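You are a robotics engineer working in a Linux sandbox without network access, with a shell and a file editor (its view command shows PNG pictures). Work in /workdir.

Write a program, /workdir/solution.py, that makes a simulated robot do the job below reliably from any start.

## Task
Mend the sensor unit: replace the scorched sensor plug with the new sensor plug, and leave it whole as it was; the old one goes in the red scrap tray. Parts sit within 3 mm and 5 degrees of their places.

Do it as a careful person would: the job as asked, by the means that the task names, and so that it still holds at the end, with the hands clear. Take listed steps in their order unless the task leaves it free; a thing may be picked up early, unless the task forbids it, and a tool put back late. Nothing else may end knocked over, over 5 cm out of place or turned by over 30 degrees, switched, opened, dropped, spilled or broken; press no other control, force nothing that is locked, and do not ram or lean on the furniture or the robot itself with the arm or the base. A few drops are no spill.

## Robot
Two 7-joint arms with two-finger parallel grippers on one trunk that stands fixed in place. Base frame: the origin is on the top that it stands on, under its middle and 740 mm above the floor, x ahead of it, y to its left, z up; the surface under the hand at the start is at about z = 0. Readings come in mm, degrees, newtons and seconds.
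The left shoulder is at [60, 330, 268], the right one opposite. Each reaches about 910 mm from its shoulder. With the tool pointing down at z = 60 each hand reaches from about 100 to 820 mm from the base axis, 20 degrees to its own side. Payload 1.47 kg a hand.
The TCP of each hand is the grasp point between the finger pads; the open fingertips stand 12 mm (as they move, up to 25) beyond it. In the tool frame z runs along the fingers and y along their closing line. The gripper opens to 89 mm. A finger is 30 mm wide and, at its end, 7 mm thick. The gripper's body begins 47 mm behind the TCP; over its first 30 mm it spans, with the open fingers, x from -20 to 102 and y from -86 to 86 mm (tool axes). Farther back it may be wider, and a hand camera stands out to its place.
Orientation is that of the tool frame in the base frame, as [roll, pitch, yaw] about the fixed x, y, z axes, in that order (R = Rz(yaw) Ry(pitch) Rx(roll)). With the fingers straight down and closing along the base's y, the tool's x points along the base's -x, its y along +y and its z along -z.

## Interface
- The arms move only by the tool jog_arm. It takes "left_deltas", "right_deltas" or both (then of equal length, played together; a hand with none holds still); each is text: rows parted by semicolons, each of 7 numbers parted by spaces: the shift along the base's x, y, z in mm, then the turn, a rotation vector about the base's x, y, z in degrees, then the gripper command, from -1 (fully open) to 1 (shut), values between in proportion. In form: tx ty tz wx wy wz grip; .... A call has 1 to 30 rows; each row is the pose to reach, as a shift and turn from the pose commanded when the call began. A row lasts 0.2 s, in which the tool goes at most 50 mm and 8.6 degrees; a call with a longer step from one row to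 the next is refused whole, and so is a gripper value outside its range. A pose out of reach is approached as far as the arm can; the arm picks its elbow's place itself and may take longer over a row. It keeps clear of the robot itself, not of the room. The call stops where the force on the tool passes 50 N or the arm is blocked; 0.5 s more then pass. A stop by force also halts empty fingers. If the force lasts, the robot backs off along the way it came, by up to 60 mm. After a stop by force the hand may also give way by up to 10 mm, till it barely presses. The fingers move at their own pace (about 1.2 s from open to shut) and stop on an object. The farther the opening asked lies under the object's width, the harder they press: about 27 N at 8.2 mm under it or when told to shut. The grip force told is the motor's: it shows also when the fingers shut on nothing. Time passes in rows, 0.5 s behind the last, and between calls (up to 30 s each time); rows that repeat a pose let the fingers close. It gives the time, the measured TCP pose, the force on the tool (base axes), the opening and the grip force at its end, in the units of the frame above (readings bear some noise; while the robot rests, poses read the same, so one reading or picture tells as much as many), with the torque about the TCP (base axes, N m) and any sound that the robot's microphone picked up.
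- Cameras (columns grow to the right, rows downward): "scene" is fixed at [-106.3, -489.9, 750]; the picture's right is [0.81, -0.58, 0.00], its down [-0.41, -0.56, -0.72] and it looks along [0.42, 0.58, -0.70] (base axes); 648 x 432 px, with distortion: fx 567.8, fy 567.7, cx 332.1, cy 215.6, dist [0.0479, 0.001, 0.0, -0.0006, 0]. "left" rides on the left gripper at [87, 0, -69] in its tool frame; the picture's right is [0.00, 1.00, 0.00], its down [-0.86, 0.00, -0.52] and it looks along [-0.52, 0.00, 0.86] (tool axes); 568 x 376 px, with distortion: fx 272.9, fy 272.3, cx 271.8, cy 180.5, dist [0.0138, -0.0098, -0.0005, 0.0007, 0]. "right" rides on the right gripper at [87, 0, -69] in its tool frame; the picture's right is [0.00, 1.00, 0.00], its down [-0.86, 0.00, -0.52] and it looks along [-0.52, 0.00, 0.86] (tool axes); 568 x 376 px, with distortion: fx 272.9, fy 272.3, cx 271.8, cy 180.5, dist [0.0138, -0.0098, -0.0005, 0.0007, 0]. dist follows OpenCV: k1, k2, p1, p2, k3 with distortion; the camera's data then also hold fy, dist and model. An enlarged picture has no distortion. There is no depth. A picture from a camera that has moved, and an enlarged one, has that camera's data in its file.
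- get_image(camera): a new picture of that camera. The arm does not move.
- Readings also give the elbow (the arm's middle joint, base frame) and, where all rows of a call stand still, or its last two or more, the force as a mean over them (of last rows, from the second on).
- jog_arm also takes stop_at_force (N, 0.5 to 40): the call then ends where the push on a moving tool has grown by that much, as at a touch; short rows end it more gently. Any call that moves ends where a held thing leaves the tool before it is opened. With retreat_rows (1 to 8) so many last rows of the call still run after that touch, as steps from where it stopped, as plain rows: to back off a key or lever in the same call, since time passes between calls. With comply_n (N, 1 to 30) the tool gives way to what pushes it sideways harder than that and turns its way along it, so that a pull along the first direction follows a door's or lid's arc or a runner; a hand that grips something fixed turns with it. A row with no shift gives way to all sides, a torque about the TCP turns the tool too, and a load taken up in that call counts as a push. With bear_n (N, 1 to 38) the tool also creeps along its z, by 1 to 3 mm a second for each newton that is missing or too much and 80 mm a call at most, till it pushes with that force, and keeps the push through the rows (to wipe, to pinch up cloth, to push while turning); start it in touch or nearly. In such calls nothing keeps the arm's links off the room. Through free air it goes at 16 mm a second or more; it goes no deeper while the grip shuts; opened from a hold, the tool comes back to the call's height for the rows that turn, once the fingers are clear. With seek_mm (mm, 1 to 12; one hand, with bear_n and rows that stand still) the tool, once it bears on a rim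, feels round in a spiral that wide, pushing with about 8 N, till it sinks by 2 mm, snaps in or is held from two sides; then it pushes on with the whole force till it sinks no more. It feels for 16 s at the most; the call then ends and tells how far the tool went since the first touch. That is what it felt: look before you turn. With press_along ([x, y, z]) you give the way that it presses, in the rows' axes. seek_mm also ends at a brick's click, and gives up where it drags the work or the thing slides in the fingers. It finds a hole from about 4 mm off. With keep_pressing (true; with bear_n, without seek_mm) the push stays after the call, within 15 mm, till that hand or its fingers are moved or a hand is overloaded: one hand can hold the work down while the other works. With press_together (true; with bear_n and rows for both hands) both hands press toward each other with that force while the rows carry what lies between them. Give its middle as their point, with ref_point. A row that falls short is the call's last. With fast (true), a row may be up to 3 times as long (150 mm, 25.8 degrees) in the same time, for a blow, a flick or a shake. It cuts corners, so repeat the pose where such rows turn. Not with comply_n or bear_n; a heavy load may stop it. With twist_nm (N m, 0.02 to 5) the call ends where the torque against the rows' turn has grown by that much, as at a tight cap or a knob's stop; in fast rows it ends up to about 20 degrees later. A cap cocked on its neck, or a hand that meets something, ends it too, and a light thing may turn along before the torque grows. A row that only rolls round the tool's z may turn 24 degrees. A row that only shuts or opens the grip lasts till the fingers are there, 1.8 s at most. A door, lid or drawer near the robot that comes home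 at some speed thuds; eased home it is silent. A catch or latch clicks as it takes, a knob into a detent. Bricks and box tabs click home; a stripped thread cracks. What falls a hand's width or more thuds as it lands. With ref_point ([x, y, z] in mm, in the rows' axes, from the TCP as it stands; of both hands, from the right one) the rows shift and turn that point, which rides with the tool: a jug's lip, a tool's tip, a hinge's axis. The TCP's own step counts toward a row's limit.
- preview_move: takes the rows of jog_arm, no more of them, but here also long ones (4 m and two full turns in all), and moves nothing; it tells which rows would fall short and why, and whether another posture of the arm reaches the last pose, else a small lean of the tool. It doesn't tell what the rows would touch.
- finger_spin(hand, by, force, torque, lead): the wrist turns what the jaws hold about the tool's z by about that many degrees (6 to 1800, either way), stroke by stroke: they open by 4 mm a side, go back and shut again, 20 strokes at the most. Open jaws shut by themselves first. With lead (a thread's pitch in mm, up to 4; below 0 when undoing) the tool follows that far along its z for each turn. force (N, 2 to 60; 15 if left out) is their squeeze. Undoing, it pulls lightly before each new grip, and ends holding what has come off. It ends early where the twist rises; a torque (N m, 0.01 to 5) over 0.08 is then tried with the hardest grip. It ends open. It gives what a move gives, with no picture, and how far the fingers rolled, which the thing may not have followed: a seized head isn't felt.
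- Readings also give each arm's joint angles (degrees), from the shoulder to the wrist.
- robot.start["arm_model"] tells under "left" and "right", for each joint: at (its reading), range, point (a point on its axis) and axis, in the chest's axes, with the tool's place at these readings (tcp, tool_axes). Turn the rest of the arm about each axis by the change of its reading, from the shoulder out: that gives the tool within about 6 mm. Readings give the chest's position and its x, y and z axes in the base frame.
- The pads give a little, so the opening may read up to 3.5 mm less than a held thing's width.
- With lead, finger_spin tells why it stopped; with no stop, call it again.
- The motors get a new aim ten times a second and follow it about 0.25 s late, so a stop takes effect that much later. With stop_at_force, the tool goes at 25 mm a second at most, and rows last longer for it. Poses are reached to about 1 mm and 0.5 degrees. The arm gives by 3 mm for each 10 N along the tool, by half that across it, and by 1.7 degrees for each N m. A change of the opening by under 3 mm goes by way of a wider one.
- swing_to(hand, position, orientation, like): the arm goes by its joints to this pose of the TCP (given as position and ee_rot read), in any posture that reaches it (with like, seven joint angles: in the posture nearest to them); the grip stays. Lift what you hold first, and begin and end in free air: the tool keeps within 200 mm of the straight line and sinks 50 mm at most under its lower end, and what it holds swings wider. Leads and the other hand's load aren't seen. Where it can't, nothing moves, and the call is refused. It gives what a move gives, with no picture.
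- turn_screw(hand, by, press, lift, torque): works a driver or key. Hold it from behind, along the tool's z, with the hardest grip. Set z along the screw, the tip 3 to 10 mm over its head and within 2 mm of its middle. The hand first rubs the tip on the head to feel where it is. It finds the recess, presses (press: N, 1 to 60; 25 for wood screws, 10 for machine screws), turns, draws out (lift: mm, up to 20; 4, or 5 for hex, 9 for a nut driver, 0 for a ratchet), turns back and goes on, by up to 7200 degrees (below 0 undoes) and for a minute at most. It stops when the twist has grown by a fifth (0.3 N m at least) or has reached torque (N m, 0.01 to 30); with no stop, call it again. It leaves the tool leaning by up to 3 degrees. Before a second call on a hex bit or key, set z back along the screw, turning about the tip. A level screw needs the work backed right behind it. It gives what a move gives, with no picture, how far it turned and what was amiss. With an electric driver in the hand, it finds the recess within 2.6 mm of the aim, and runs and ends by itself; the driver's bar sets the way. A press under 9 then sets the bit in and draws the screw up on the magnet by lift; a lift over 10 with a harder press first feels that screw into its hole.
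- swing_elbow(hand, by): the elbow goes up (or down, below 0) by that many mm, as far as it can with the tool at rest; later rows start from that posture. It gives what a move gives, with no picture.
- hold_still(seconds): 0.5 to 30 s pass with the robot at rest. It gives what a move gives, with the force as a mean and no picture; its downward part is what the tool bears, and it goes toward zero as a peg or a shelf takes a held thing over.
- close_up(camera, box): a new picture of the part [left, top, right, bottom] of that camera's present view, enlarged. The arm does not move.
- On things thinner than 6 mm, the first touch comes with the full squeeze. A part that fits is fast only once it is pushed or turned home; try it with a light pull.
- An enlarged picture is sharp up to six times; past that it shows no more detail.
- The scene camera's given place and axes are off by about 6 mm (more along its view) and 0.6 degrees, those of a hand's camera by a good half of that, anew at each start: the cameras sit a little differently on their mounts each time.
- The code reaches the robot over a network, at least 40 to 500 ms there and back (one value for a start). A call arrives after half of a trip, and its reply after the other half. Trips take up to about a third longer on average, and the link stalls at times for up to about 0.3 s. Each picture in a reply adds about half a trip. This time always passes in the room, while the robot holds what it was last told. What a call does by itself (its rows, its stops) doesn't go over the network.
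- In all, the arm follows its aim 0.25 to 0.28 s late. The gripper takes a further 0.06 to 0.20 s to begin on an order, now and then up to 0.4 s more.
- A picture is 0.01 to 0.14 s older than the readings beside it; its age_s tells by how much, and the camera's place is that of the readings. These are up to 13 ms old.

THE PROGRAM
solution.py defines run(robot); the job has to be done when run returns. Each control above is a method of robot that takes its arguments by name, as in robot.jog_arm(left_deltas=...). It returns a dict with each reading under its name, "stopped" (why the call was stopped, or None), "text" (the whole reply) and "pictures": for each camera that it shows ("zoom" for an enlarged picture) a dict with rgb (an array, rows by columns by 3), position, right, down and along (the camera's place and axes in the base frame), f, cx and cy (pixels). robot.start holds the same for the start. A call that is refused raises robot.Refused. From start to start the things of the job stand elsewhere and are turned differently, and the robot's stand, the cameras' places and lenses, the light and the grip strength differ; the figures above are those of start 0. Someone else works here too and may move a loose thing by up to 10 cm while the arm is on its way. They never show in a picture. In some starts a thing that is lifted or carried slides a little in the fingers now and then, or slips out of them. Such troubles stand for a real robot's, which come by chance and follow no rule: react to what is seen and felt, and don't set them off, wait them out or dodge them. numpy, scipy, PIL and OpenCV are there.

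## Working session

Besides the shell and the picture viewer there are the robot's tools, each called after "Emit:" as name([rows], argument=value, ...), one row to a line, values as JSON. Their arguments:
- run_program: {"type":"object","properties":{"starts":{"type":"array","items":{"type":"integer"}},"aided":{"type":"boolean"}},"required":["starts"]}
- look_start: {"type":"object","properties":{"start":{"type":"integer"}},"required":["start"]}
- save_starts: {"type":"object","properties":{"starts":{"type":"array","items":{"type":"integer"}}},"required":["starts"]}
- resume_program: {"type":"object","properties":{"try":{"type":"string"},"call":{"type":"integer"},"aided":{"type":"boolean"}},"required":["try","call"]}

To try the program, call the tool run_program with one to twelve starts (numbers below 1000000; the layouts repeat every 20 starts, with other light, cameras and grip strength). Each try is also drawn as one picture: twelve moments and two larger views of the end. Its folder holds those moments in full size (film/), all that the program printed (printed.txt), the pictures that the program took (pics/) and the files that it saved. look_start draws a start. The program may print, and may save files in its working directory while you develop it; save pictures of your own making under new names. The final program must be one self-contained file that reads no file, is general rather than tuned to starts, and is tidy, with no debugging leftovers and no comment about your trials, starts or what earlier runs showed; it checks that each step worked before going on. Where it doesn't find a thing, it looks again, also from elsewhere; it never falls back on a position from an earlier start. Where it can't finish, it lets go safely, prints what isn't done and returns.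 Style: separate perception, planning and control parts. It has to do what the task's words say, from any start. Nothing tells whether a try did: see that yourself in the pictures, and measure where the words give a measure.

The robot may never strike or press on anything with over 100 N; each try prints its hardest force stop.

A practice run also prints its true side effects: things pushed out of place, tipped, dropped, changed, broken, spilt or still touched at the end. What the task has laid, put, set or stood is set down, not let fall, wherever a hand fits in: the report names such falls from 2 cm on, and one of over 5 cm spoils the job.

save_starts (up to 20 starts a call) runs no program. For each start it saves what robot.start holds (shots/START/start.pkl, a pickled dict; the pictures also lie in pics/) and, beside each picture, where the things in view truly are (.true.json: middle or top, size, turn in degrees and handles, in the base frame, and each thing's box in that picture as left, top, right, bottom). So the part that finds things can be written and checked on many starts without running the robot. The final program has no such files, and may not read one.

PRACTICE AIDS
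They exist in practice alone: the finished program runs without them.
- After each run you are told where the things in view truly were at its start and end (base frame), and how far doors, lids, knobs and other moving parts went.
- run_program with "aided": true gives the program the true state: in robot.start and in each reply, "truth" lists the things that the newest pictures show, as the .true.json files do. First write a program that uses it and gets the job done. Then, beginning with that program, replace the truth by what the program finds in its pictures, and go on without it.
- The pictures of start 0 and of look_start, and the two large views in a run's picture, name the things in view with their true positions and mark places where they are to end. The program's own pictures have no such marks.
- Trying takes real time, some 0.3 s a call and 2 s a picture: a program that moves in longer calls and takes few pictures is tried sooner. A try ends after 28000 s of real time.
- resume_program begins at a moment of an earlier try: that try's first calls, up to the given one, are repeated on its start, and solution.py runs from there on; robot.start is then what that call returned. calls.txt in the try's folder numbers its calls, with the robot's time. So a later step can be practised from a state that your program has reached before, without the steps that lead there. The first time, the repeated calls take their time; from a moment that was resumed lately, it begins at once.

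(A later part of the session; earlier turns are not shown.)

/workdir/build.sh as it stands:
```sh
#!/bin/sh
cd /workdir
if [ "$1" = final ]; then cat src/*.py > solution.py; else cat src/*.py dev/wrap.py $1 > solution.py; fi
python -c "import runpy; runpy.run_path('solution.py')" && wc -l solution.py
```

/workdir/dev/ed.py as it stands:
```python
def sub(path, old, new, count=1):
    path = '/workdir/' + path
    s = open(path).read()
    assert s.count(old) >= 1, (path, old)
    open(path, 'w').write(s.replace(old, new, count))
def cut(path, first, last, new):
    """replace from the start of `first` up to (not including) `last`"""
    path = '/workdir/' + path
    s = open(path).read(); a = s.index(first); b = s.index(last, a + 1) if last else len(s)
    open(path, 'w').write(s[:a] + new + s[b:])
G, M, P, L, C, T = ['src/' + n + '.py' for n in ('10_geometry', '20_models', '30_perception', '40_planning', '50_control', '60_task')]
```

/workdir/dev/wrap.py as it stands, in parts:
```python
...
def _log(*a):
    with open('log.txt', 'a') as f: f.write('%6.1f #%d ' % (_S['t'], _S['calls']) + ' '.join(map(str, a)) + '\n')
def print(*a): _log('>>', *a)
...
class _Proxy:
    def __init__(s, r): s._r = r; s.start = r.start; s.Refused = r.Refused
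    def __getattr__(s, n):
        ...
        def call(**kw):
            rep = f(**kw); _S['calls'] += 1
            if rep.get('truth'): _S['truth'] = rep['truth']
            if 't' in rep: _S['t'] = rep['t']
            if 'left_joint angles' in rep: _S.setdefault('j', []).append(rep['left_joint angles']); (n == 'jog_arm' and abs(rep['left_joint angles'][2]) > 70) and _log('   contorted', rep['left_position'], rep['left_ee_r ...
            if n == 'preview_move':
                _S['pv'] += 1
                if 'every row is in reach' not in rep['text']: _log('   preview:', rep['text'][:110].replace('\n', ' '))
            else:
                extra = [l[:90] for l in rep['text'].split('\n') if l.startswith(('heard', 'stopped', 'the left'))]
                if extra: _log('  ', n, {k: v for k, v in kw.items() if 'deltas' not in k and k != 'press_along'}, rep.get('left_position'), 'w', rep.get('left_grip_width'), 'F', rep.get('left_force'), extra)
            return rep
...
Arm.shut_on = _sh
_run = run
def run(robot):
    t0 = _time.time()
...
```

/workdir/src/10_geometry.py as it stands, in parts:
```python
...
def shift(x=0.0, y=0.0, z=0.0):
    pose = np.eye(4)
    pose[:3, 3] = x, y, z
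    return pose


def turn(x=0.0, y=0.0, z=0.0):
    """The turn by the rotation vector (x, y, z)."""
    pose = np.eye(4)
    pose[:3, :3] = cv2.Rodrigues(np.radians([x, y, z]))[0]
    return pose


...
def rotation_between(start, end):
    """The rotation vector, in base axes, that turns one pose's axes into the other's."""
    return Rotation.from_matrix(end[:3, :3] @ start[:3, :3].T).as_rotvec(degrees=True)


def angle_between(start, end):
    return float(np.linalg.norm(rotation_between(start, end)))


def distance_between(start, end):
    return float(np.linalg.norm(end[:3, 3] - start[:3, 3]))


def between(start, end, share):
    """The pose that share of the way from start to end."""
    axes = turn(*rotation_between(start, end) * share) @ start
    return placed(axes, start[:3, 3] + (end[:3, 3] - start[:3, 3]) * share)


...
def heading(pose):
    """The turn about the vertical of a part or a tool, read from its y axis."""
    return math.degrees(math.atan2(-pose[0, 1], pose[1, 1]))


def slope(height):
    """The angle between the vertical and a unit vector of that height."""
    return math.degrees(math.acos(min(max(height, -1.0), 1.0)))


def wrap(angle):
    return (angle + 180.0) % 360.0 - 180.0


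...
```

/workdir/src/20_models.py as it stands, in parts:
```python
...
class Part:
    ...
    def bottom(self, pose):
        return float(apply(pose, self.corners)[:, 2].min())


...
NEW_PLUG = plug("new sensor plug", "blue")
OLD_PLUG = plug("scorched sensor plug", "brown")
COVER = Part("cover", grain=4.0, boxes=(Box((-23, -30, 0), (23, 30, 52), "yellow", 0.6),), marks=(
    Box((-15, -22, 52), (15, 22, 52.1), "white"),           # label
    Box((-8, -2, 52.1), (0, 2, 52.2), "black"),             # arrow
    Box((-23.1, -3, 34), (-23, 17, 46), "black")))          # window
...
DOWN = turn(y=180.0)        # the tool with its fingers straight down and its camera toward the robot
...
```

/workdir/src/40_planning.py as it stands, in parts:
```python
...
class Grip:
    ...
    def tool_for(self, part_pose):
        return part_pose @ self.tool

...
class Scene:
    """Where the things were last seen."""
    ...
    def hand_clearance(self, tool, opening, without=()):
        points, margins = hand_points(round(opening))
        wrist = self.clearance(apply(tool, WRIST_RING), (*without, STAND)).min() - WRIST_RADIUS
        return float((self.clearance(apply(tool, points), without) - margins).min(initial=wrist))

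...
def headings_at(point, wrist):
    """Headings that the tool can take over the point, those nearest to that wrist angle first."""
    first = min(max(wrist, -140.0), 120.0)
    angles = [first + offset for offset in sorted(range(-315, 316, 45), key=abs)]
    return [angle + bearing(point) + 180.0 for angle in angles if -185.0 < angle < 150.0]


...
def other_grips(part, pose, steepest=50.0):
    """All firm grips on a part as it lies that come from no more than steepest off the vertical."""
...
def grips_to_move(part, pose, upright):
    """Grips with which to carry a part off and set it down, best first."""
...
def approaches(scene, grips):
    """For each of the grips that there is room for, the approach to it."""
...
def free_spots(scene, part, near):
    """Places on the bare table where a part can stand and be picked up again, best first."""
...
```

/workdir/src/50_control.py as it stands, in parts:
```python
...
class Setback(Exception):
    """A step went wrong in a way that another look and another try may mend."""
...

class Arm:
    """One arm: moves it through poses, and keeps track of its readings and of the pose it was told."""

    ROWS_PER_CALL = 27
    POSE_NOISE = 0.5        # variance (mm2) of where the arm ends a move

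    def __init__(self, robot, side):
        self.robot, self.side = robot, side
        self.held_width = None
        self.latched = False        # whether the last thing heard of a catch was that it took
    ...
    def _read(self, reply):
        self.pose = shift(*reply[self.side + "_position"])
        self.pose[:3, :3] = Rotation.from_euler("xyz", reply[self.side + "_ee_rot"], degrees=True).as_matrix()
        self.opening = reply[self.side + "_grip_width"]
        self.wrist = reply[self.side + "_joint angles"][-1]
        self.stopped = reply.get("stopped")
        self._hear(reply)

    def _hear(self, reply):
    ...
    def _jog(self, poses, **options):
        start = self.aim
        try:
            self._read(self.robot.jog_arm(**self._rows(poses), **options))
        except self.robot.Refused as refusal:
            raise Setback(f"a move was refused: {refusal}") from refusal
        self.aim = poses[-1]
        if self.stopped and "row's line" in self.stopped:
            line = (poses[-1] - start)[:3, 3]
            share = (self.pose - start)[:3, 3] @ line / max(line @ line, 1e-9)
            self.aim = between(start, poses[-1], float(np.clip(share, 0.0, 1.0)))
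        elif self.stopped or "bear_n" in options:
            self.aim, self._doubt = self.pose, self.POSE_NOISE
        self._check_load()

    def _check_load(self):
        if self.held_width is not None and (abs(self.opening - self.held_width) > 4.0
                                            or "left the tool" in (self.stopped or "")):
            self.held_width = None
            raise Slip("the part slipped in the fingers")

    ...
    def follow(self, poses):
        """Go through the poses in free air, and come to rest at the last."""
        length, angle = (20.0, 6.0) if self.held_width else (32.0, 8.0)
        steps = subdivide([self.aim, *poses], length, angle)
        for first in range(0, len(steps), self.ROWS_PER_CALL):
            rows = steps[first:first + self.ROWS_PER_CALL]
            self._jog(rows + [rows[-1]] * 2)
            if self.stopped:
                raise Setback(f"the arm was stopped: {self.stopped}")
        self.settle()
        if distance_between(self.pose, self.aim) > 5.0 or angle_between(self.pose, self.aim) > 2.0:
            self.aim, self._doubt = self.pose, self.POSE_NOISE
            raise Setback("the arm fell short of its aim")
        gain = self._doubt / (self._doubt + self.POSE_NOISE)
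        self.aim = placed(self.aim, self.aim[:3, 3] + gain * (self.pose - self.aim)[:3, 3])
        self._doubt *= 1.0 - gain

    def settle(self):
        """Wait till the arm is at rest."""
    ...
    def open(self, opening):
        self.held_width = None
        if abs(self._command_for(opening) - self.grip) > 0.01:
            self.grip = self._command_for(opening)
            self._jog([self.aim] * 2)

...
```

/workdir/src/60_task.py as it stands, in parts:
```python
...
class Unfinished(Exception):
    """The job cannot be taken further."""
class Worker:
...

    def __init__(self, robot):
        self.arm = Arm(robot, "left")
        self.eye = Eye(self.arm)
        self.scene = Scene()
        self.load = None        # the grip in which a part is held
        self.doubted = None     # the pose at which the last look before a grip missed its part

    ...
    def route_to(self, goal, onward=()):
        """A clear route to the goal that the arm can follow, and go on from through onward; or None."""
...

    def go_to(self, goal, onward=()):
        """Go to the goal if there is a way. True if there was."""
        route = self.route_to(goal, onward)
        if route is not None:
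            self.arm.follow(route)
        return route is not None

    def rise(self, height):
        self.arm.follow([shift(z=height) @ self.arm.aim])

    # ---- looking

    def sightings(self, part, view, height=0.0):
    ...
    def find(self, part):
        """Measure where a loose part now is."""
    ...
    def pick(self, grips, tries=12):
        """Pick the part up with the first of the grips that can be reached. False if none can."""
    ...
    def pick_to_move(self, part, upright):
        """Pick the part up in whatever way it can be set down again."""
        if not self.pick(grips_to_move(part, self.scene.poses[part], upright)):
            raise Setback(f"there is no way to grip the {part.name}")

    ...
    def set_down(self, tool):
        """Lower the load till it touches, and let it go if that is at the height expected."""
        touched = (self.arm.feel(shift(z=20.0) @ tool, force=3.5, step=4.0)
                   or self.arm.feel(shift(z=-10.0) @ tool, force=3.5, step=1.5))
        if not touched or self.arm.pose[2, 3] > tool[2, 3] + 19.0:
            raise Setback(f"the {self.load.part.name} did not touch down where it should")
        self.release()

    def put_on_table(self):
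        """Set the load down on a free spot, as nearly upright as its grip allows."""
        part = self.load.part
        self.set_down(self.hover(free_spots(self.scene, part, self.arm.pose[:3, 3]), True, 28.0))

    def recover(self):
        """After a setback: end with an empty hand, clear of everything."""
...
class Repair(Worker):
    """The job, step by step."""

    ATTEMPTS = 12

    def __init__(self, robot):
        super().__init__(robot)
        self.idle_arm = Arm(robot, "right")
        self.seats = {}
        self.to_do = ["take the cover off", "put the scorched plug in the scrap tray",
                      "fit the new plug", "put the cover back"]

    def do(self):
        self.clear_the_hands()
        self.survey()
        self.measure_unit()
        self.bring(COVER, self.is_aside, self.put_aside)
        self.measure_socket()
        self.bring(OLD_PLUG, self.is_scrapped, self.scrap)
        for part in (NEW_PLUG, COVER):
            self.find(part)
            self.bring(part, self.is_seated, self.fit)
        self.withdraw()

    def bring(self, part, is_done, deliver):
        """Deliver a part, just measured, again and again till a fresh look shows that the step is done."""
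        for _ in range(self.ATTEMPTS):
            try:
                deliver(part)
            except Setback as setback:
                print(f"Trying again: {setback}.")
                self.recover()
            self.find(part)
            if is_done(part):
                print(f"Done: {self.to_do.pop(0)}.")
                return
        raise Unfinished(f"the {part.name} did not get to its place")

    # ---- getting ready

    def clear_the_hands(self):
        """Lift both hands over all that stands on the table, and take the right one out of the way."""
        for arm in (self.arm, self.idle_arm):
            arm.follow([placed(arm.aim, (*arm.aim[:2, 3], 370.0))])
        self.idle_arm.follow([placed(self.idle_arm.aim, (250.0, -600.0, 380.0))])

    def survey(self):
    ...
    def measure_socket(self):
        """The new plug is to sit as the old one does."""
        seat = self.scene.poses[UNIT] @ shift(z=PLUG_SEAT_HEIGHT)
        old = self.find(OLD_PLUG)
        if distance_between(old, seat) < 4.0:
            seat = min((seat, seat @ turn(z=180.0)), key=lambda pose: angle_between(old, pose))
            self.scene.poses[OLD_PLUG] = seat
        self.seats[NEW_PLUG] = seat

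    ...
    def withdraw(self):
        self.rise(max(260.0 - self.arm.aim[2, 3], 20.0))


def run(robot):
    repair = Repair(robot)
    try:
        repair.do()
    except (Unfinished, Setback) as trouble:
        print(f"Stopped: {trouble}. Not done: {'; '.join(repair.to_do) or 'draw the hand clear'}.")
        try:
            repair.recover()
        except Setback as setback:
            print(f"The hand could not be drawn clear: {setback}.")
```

```bash
cd /workdir && grep -n -B8 -A6 "fell short" runs/013_start9/log.txt | cut -c1-220; grep -n "fell short" runs/013_start9/solution.py; grep -n -B6 "fell short" runs/013_start9/solution.py | head -20; sed -n 150,185p runs/013_start9/calls.txt | tr '\n' ';'
```

```text
34- 180.8 #133 locate new sens [100.8  17.   18.8] hd 46.9 lean 0.0 | err [-0.2  0.  -0.2] yaw -0 tilt 0 [0.9, 0.66] 2.3s 12
35- 180.8 #134    preview: left hand would fall short: row 2, 3 (row 2: the arm would meet the robot's body; short by 22.0 mm and 33.0 de
36- 180.8 #135    preview: left hand would fall short: row 2, 3, 4, 5, 6 (row 2: joint 1, 2, 7 at its end (1 is at the shoulder); short b
37- 191.0 #140 still False -0.08 13
38- 191.0 #140 >> Trying again: the new sensor plug is no longer where it was.
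39- 198.9 #148    preview: left hand would fall short: row 1 (row 1: the arm would meet the robot's body; short by 10.0 mm and 0.0 degree
40- 198.9 #149    preview: left hand would fall short: row 3 (row 3: the arm would meet the robot's body; short by 8.0 mm and 0.0 degrees
41- 203.6 #153 locate new sens [100.8  17.1  18.7] hd 47.3 lean 0.0 | err [-0.2  0.1 -0.3] yaw 0 tilt 0 [0.89, 0.83] 2.1s 14
42: 210.3 #157 >> Trying again: the arm fell short of its aim.
43- 217.9 #165    preview: left hand would fall short: row 1 (row 1: the arm would meet the robot's body; short by 37.0 mm and 0.0 degree
44- 217.9 #166    preview: left hand would fall short: row 3 (row 3: the arm would meet the robot's body; short by 4.0 mm and 0.0 degrees
45- 222.5 #170 locate new sens [100.7  17.   18.8] hd 46.4 lean 0.0 | err [-0.3 -0.  -0.2] yaw -1 tilt 0 [0.73, 0.84] 2.1s 15
46- 231.1 #175 still False -0.08 16
47- 231.1 #175 >> Trying again: the new sensor plug is no longer where it was.
48- 239.1 #183    preview: left hand would fall short: row 1 (row 1: the arm would meet the robot's body; short by 10.0 mm and 0.0 degree
1067:            raise Setback("the arm fell short of its aim")
1061-            self._jog(rows + [rows[-1]] * 2)
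1062-            if self.stopped:
1063-                raise Setback(f"the arm was stopped: {self.stopped}")
1064-        self.settle()
1065-        if distance_between(self.pose, self.aim) > 5.0 or angle_between(self.pose, self.aim) > 2.0:
1066-            self.aim, self._doubt = self.pose, self.POSE_NOISE
1067:            raise Setback("the arm fell short of its aim")
150 200.1 s preview_move;151 202.4 s jog_arm;152 203.6 s hold_still;153 203.8 s close_up;154 206.2 s preview_move;155 207.5 s jog_arm;156 209.1 s jog_arm;157 210.3 s hold_still;158 211.8 s jog_arm;159 213.3 s jog_arm;160 214.5 s hold_still;161 215.0 s preview_move;162 216.7 s jog_arm;163 217.9 s hold_still;164 218.1 s close_up;165 218.4 s preview_move;166 218.7 s preview_move;167 218.9 s preview_move;168 221.3 s jog_arm;169 222.5 s hold_still;170 222.7 s close_up;171 225.0 s preview_move;172 226.8 s jog_arm;173 229.9 s jog_arm;174 231.1 s hold_still;175 231.3 s close_up;176 233.1 s jog_arm;177 234.9 s jog_arm;178 236.1 s hold_still;179 236.3 s preview_move;180 237.9 s jog_arm;181 239.1 s hold_still;182 239.2 s close_up;183 239.6 s preview_move;184 239.9 s preview_move;185 240.1 s preview_move;
```

```bash
cd /workdir && cat > dev/e12.py <<'E'
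def run(robot):
    r = Repair(robot); a = r.arm
    r.clear_the_hands()
    a.follow([shift(300, 100, 370) @ DOWN])
    def show(tag, rep): _log(tag, rep['left_position'], rep['left_ee_rot'], rep['stopped'], [l[:300] for l in rep['text'].split('\n') if not l.startswith(('left_', 'right_', 'chest', 't:', 'left joints'))])
    rows = '; '.join('%d 0 0 0 0 0 -1' % (-20 * i) for i in range(1, 15))
    _log(robot.preview_move(left_deltas=rows)['text'][:400])
    show('in', robot.jog_arm(left_deltas=rows))
    show('hold', robot.hold_still(seconds=0.5))
    show('zero', robot.jog_arm(left_deltas='0 0 0 0 0 0 -1'))
    show('out', robot.jog_arm(left_deltas='30 0 0 0 0 0 -1; 60 0 0 0 0 0 -1; 90 0 0 0 0 0 -1; 90 0 0 0 0 0 -1'))
    show('hold', robot.hold_still(seconds=0.5))
E
./build.sh dev/e12.py
```

```text
1650 solution.py
```

Emit:
run_program(starts=[6], aided=true)

```text
start 6: the program ran to its end; ended at 22 s after 15 calls; force stops 0; side effects: none; picture: runs/019_start6/film.png
truly, at the start (base frame, mm): new sensor plug middle [412.0, 32.0, 19.0], turned -119.0 degrees; unit cover middle [255.0, -40.0, 58.0], turned -90.0 degrees; red scrap tray top [265.0, -240.0, 3.0], turned -90.0 degrees; sensor unit leaflet middle [546.0, 51.0, 133.0], turned -89.0 degrees; red scrap tray middle [265.0, -240.0, 15.0], turned -90.0 degrees; sensor board middle [317.0, -423.0, 17.0], turned -91.0 degrees; board rest middle [275.0, -460.0, 6.0], turned -90.0 degrees; sensor board middle [317.0, -497.0, 17.0], turned -87.0 degrees
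truly, at the end (base frame, mm): new sensor plug middle [412.0, 32.0, 19.0], turned -119.0 degrees; unit cover middle [255.0, -40.0, 58.0], turned -90.0 degrees; red scrap tray top [265.0, -240.0, 3.0], turned -90.0 degrees; sensor board middle [233.0, -497.0, 17.0], turned -93.0 degrees; sensor board middle [317.0, -497.0, 17.0], turned -87.0 degrees; board carrier middle [250.0, -720.0, 31.0], turned -90.0 degrees; clamp bar middle [370.0, -720.0, 17.0], turned -90.0 degrees; board rest middle [275.0, -460.0, 6.0], turned -90.0 degrees; sensor board middle [233.0, -423.0, 17.0], turned -88.0 degrees; sensor board middle [317.0, -423.0, 17.0], turned -91.0 degrees; bar rest middle [370.0, -720.0, 6.0], turned -90.0 degrees; carrier leaflet middle [554.0, -720.0, 133.0], turned -90.0 degrees
```

```bash
cd /workdir && cat runs/019_start6/log.txt
```

```text
   0.0 #0 every row is in reach
   0.0 #0 in [21.3, 100.2, 370.9] [-180.0, 0.1, -180.0] None []
   0.0 #0 hold [21.7, 100.2, 370.9] [-180.0, 0.0, -180.0] None []
   0.0 #0 zero [21.7, 100.2, 370.9] [-180.0, 0.0, -180.0] None []
   0.0 #0 out [112.2, 100.7, 370.8] [-180.0, -0.1, -179.9] None []
   0.0 #0 hold [111.8, 100.8, 370.7] [-180.0, 0.0, -180.0] None []
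```

```bash
cd /workdir && sed -i 's/shift(300, 100, 370)/shift(250, 0, 200)/; s/range(1, 15)/range(1, 13)/' dev/e12.py && ./build.sh dev/e12.py
```

```text
1650 solution.py
```

Emit:
run_program(starts=[6], aided=true)

```text
start 6: the program ran to its end; ended at 21 s after 15 calls; force stops 0; side effects: none; picture: runs/020_start6/film.png
truly, at the start (base frame, mm): new sensor plug middle [412.0, 32.0, 19.0], turned -119.0 degrees; unit cover middle [255.0, -40.0, 58.0], turned -90.0 degrees; red scrap tray top [265.0, -240.0, 3.0], turned -90.0 degrees; sensor unit leaflet middle [546.0, 51.0, 133.0], turned -89.0 degrees; red scrap tray middle [265.0, -240.0, 15.0], turned -90.0 degrees; sensor board middle [317.0, -423.0, 17.0], turned -91.0 degrees; board rest middle [275.0, -460.0, 6.0], turned -90.0 degrees; sensor board middle [317.0, -497.0, 17.0], turned -87.0 degrees
truly, at the end (base frame, mm): new sensor plug middle [412.0, 32.0, 19.0], turned -119.0 degrees; unit cover middle [255.0, -40.0, 58.0], turned -90.0 degrees; red scrap tray top [265.0, -240.0, 3.0], turned -90.0 degrees; red scrap tray middle [265.0, -240.0, 15.0], turned -90.0 degrees; sensor board middle [233.0, -497.0, 17.0], turned -93.0 degrees; sensor board middle [317.0, -497.0, 17.0], turned -87.0 degrees; board carrier middle [250.0, -720.0, 31.0], turned -90.0 degrees; sensor unit leaflet middle [546.0, 51.0, 133.0], turned -89.0 degrees; clamp bar middle [370.0, -720.0, 17.0], turned -90.0 degrees; board rest middle [275.0, -460.0, 6.0], turned -90.0 degrees; sensor board middle [233.0, -423.0, 17.0], turned -88.0 degrees; sensor board middle [317.0, -423.0, 17.0], turned -91.0 degrees; bar rest middle [370.0, -720.0, 6.0], turned -90.0 degrees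; carrier leaflet middle [554.0, -720.0, 133.0], turned -90.0 degrees
```

```bash
cd /workdir && cat runs/020_start6/log.txt
```

```text
   0.0 #0 left hand would fall short: row 9, 10, 11, 12 (row 9: the arm would meet the robot's body; short by 10.0 mm and 0.0 degrees; no clear posture reaches the last pose from here; it does with the tool turned by [-30.0, 0.0, 0.0] degrees about the base axes)
   0.0 #0 in [79.1, -0.3, 200.3] [-180.0, 0.1, -180.0] None ["left hand out of reach, approached as far as the arm can: row 9 (row 9: the arm would meet the robot's body; short by 9.0 mm and 0.0 degrees)"]
   0.0 #0 hold [79.5, -0.5, 200.3] [-180.0, 0.0, -180.0] None []
   0.0 #0 zero [79.5, -0.5, 200.4] [-180.0, 0.0, -180.0] None []
   0.0 #0 out [171.2, 1.3, 200.2] [-180.0, -0.1, -180.0] None []
   0.0 #0 hold [170.8, 1.3, 200.3] [-180.0, 0.0, -180.0] None []
```

```bash
cd /workdir && python - <<'E'
exec(open('/workdir/dev/ed.py').read())
sub(C, '''class Arm:
    """One arm''', '''class Shortfall(Setback):
    """The arm has ended a move short of its aim."""


class Arm:
    """One arm''')
sub(C, """        self.stopped = reply.get("stopped")
""", """        self.stopped = reply.get("stopped")
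        self.strained = "out of reach" in reply.get("text", "")
""")
sub(C, """        elif self.stopped or "bear_n" in options:
            self.aim, self._doubt = self.pose, self.POSE_NOISE
        self._check_load()
""", """        elif self.stopped or self.strained or "bear_n" in options:
            self._take_pose_as_aim()
        self._check_load()

    def _take_pose_as_aim(self):
        self.aim, self._doubt = self.pose, self.POSE_NOISE
""")
cut(C, """            if self.stopped:
                raise Setback(f"the arm was stopped""", "        self._doubt *= 1.0 - gain", """            if self.stopped:
                raise Setback(f"the arm was stopped: {self.stopped}")
            if distance_between(self.pose, rows[-1]) > 6.0 or angle_between(self.pose, rows[-1]) > 3.0:
                self.settle()
                self._take_pose_as_aim()
                raise Shortfall("the arm fell short of its aim")
        self.settle()
        gain = self._doubt / (self._doubt + self.POSE_NOISE)
        self.aim = between(self.aim, self.pose, gain)
""")
cut(T, "    def go_to(self, goal, onward=()):", "    def rise(self", '''    def go_to(self, goal, onward=()):
        """Go to the goal if there is a way. True if the hand got there."""
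        route = self.route_to(goal, onward)
        if route is None:
            return False
        try:
            self.arm.follow(route)
        except Shortfall:
            return False
        return True

''')
cut(T, "    ATTEMPTS = 12", "    def __init__(self, robot):\n        super()", """    MOST_SETBACKS = 12      # in one step
    MOST_DELIVERIES = 6     # that go through and yet leave the step undone

""")
cut(T, "    def do(self):", "    # ---- getting ready", '''    def do(self):
        self.persist(self.clear_the_hands)
        self.persist(self.survey)
        self.persist(self.measure_unit)
        self.persist(self.bring, COVER, self.is_aside, self.put_aside)
        self.persist(self.measure_socket)
        self.persist(self.bring, OLD_PLUG, self.is_scrapped, self.scrap)
        self.persist(self.bring, NEW_PLUG, self.is_seated, self.fit)
        self.persist(self.bring, COVER, self.is_seated, self.fit)
        self.persist(self.withdraw)

    def persist(self, step, *arguments):
        """Do a step, beginning it anew with an empty hand after each setback."""
        for setbacks in range(self.MOST_SETBACKS):
            try:
                if setbacks:
                    self.recover()
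                return step(*arguments)
            except Setback as setback:
                print(f"Trying again: {setback}.")
        raise Unfinished("too many setbacks")

    def bring(self, part, is_done, deliver):
        """Deliver a part till a fresh look shows that it is where it belongs."""
        for _ in range(self.MOST_DELIVERIES):
            self.find(part)
            if is_done(part):
                print(f"Done: {self.to_do.pop(0)}.")
                return
            deliver(part)
        raise Unfinished(f"the {part.name} did not get to its place")

''')
sub(T, """            seat = min((seat, seat @ turn(z=180.0)), key=lambda pose: angle_between(old, pose))
            self.scene.poses[OLD_PLUG] = seat
""", """            seat = min((seat, seat @ turn(z=180.0)), key=lambda pose: angle_between(old, pose))
""")
sub(T, "    except (Unfinished, Setback) as trouble:", "    except Unfinished as trouble:")
sub('dev/wrap.py', "l.startswith(('heard', 'stopped', 'the left'))]", "l.startswith(('heard', 'stopped', 'the left', 'left hand out'))]")
sub('dev/wrap.py', "_run = run\n", """_take = Arm._take_pose_as_aim
def _tk(self):
    if not self.stopped: _log('SHORT None', np.round((self.pose - self.aim)[:3, 3], 1), np.round(rotation_between(self.aim, self.pose), 1), self.strained)
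    _take(self)
Arm._take_pose_as_aim = _tk
_run = run
""")
E
cat > dev/e11.py <<'E'
def _tip(self, part, sign):
    """lay the part on its front or back on purpose"""
    for _ in range(3):
        self.find(part)
        if slope(self.scene.poses[part][2, 2]) > 20: return
        want = grips_to_move(part, self.scene.poses[part], True)
        want = [g for g in other_grips(part, self.scene.poses[part], 31) if g.width > (20 if part is NEW_PLUG else 55) and abs(g.tool[1, 1]) > .9 and 28 < slope(-g.tool[2, 2]) and g.tool[0, 2] * sign < 0 and g.area > 20 * part.grain ** 2]
        want.sort(key=lambda g: -g.tool[2, 3])
        if not self.pick(want): 
            self.pick_to_move(part, True); self.put_on_table(); continue
        g = self.load
        for spot in free_spots(self.scene, part, np.array([380, 250.])):
            for yaw in headings_at(spot, self.arm.wrist):
                pose = turn(y=sign * 55); pose = turn(z=yaw - heading(g.tool_for(pose))) @ pose
                pose = shift(*spot[:2], -part.bottom(pose)) @ pose
                tool = g.tool_for(pose)
                if self.scene.hand_clearance(tool, g.width + 16, (part,)) >= -1 and self.go_to(shift(z=28) @ tool, [tool]):
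                    _log('TIP', part.name, sign, spot, yaw)
                    self.set_down(tool); return
        _log('TIP impossible'); self.put_on_table(); return
def _do(self):
    P = self.persist
    P(self.clear_the_hands); P(self.survey); P(self.measure_unit)
    sign = -1 if self.seats[COVER][0, 3] < 280 else 1
    P(self.bring, COVER, self.is_aside, self.put_aside); P(self.measure_socket)
    P(self.bring, OLD_PLUG, self.is_scrapped, self.scrap)
    for part in (NEW_PLUG, COVER):
        P(_tip, self, part, sign)
        P(self.bring, part, self.is_seated, self.fit)
    self.withdraw()
Repair.do = _do
E
./build.sh dev/e11.py; OMP_NUM_THREADS=1 python - <<'E'
exec(open('/workdir/dev/lib.py').read())
for part in (NEW_PLUG,COVER):
  for sign in (1,-1):
    p=shift(300,200); sc=Scene(); sc.poses[part]=p
    want = [g for g in other_grips(part, p, 31) if g.width > (20 if part is NEW_PLUG else 55) and abs(g.tool[1, 1]) > .9 and 28 < slope(-g.tool[2, 2]) and g.tool[0, 2] * sign < 0 and g.area > 20 * part.grain ** 2]
    want.sort(key=lambda g: -g.tool[2, 3]); g=next(approaches(sc,want)).grip
    pose=turn(y=sign*55); pose=shift(300,200,-part.bottom(pose))@pose
    print(part.name,sign,len(want),slope(-g.tool_for(pose)[2,2]),sc.hand_clearance(g.tool_for(pose),g.width+16,(part,)))
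E
```

```text
1693 solution.py
new sensor plug 1 16 84.99999999999999 -88.57924828622548
new sensor plug -1 16 84.99999999999999 -88.57924828622548
cover 1 16 84.99999999999999 -62.91561458691643
cover -1 16 84.99999999999999 -62.91561458691643
```

```bash
cd /workdir && sed -i 's/g.tool\[0, 2\] \* sign < 0/g.tool[0, 2] * sign > 0/' dev/e11.py && ./build.sh dev/e11.py; OMP_NUM_THREADS=1 python - <<'E'
exec(open('/workdir/dev/lib.py').read())
for part in (NEW_PLUG,COVER):
  for sign in (1,-1):
    p=shift(300,200); sc=Scene(); sc.poses[part]=p
    want = [g for g in other_grips(part, p, 31) if g.width > (20 if part is NEW_PLUG else 55) and abs(g.tool[1, 1]) > .9 and 28 < slope(-g.tool[2, 2]) and g.tool[0, 2] * sign > 0 and g.area > 20 * part.grain ** 2]
    want.sort(key=lambda g: -g.tool[2, 3]); g=next(approaches(sc,want)).grip
    pose=turn(y=sign*55); pose=shift(300,200,-part.bottom(pose))@pose
    print(part.name,sign,len(want),slope(-g.tool_for(pose)[2,2]),sc.hand_clearance(g.tool_for(pose),g.width+16,(part,)))
E
```

```text
1693 solution.py
new sensor plug 1 16 24.99999999999999 -2.5465764338911434
new sensor plug -1 16 24.99999999999999 -2.54657643389114
cover 1 16 24.99999999999999 15.0
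cover -1 16 24.99999999999999 3.0
```

Emit:
run_program(starts=[6,11,13,1], aided=true)

```text
start 6: the program ran to its end; ended at 578 s after 384 calls; force stops 0; side effects: none; picture: runs/021_start6/film.png
truly, at the start (base frame, mm): new sensor plug middle [412.0, 32.0, 19.0], turned -119.0 degrees; unit cover middle [255.0, -40.0, 58.0], turned -90.0 degrees; red scrap tray top [265.0, -240.0, 3.0], turned -90.0 degrees; sensor unit leaflet middle [546.0, 51.0, 133.0], turned -89.0 degrees; red scrap tray middle [265.0, -240.0, 15.0], turned -90.0 degrees; sensor board middle [317.0, -423.0, 17.0], turned -91.0 degrees; board rest middle [275.0, -460.0, 6.0], turned -90.0 degrees; sensor board middle [317.0, -497.0, 17.0], turned -87.0 degrees
truly, at the end (base frame, mm): new sensor plug middle [254.0, -40.0, 59.0], turned -90.0 degrees; unit cover middle [255.0, -40.0, 58.0], turned -90.0 degrees; scorched sensor plug middle [270.0, -241.0, 23.0], turned -87.0 degrees; red scrap tray top [265.0, -240.0, 3.0], turned -90.0 degrees; sensor unit leaflet middle [546.0, 51.0, 133.0], turned -89.0 degrees; red scrap tray middle [265.0, -240.0, 15.0], turned -90.0 degrees; sensor board middle [233.0, -497.0, 17.0], turned -93.0 degrees; sensor board middle [317.0, -497.0, 17.0], turned -87.0 degrees; board carrier middle [250.0, -720.0, 31.0], turned -90.0 degrees; clamp bar middle [370.0, -720.0, 17.0], turned -90.0 degrees; board rest middle [275.0, -460.0, 6.0], turned -90.0 degrees; sensor board middle [233.0, -423.0, 17.0], turned -88.0 degrees; sensor board middle [317.0, -423.0, 17.0], turned -91.0 degrees; bar rest middle [370.0, -720.0, 6.0], turned -90.0 degrees; carrier leaflet middle [554.0, -720.0, 133.0], turned -90.0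 degrees

start 11: the program ran to its end; ended at 496 s after 302 calls; force stops 0; side effects: none; picture: runs/021_start11/film.png
truly, at the start (base frame, mm): new sensor plug middle [221.0, 137.0, 19.0], turned 123.0 degrees; unit cover middle [305.0, 60.0, 58.0], turned -90.0 degrees; red scrap tray top [315.0, -140.0, 3.0], turned -90.0 degrees; red scrap tray middle [315.0, -140.0, 15.0], turned -90.0 degrees; sensor unit leaflet middle [569.0, 151.0, 133.0], turned -91.0 degrees; sensor board middle [367.0, -323.0, 17.0], turned -91.0 degrees; sensor board middle [283.0, -323.0, 17.0], turned -88.0 degrees; board rest middle [325.0, -360.0, 6.0], turned -90.0 degrees; sensor board middle [367.0, -397.0, 17.0], turned -87.0 degrees
truly, at the end (base frame, mm): unit cover middle [305.0, 60.0, 58.0], turned -90.0 degrees; scorched sensor plug middle [317.0, -145.0, 23.0], turned -93.0 degrees; red scrap tray top [315.0, -140.0, 3.0], turned -90.0 degrees; sensor unit leaflet middle [569.0, 151.0, 133.0], turned -91.0 degrees; red scrap tray middle [315.0, -140.0, 15.0], turned -90.0 degrees; board carrier middle [300.0, -620.0, 31.0], turned -90.0 degrees; clamp bar middle [420.0, -620.0, 17.0], turned -90.0 degrees; bar rest middle [420.0, -620.0, 6.0], turned -90.0 degrees; sensor board middle [283.0, -397.0, 17.0], turned -93.0 degrees; sensor board middle [367.0, -397.0, 17.0], turned -87.0 degrees

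start 13: the program ran to its end; ended at 639 s after 340 calls; force stops 0; side effects: none; picture: runs/021_start13/film.png
truly, at the start (base frame, mm): new sensor plug middle [104.0, 83.0, 19.0], turned 147.0 degrees; unit cover middle [205.0, 10.0, 58.0], turned -90.0 degrees; red scrap tray top [215.0, -190.0, 3.0], turned -90.0 degrees; sensor unit leaflet middle [440.0, 88.0, 133.0], turned -90.0 degrees; red scrap tray middle [215.0, -190.0, 15.0], turned -90.0 degrees; sensor board middle [267.0, -373.0, 17.0], turned -91.0 degrees; sensor board middle [183.0, -373.0, 17.0], turned -88.0 degrees; board rest middle [225.0, -410.0, 6.0], turned -90.0 degrees; sensor board middle [267.0, -447.0, 17.0], turned -87.0 degrees
truly, at the end (base frame, mm): unit cover middle [205.0, 10.0, 58.0], turned -90.0 degrees; scorched sensor plug middle [216.0, -193.0, 23.0], turned -99.0 degrees; red scrap tray top [215.0, -190.0, 3.0], turned -90.0 degrees; sensor unit leaflet middle [440.0, 88.0, 133.0], turned -90.0 degrees; red scrap tray middle [215.0, -190.0, 15.0], turned -90.0 degrees; board carrier middle [200.0, -670.0, 31.0], turned -90.0 degrees; clamp bar middle [320.0, -670.0, 17.0], turned -90.0 degrees; bar rest middle [320.0, -670.0, 6.0], turned -90.0 degrees; carrier leaflet middle [504.0, -670.0, 133.0], turned -90.0 degrees; sensor board middle [267.0, -447.0, 17.0], turned -87.0 degrees; sensor board middle [183.0, -447.0, 17.0], turned -93.0 degrees; board rest middle [225.0, -410.0, 6.0], turned -90.0 degrees; sensor board middle [267.0, -373.0, 17.0], turned -91.0 degrees; sensor board middle [183.0, -373.0, 17.0], turned -88.0 degrees

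start 1: the program ran to its end; ended at 493 s after 288 calls; force stops 0; side effects: none; picture: runs/021_start1/film.png
truly, at the start (base frame, mm): new sensor plug middle [240.0, -95.0, 19.0], turned -105.0 degrees; unit cover middle [305.0, 10.0, 58.0], turned -90.0 degrees; red scrap tray top [315.0, -190.0, 3.0], turned -90.0 degrees; sensor board middle [367.0, -373.0, 17.0], turned -91.0 degrees; sensor board middle [367.0, -447.0, 17.0], turned -87.0 degrees; board rest middle [325.0, -410.0, 6.0], turned -90.0 degrees; sensor board middle [283.0, -373.0, 17.0], turned -88.0 degrees; sensor unit leaflet middle [535.0, -90.0, 133.0], turned -91.0 degrees; sensor board middle [283.0, -447.0, 17.0], turned -93.0 degrees; red scrap tray middle [315.0, -190.0, 15.0], turned -90.0 degrees; carrier leaflet middle [604.0, -670.0, 133.0], turned -90.0 degrees; clamp bar middle [420.0, -670.0, 17.0], turned -90.0 degrees; bar rest middle [420.0, -670.0, 6.0], turned -90.0 degrees
truly, at the end (base frame, mm): new sensor plug middle [304.0, 10.0, 59.0], turned -90.0 degrees; unit cover middle [305.0, 10.0, 58.0], turned -90.0 degrees; scorched sensor plug middle [318.0, -193.0, 23.0], turned -101.0 degrees; red scrap tray top [315.0, -190.0, 3.0], turned -90.0 degrees; sensor unit leaflet middle [535.0, -90.0, 133.0], turned -91.0 degrees; red scrap tray middle [315.0, -190.0, 15.0], turned -90.0 degrees; board carrier middle [300.0, -670.0, 31.0], turned -90.0 degrees; sensor board middle [283.0, -447.0, 17.0], turned -93.0 degrees; clamp bar middle [420.0, -670.0, 17.0], turned -90.0 degrees; sensor board middle [367.0, -447.0, 17.0], turned -87.0 degrees; bar rest middle [420.0, -670.0, 6.0], turned -90.0 degrees; board rest middle [325.0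, -410.0, 6.0], turned -90.0 degrees; sensor board middle [283.0, -373.0, 17.0], turned -88.0 degrees; sensor board middle [367.0, -373.0, 17.0], turned -91.0 degrees
```

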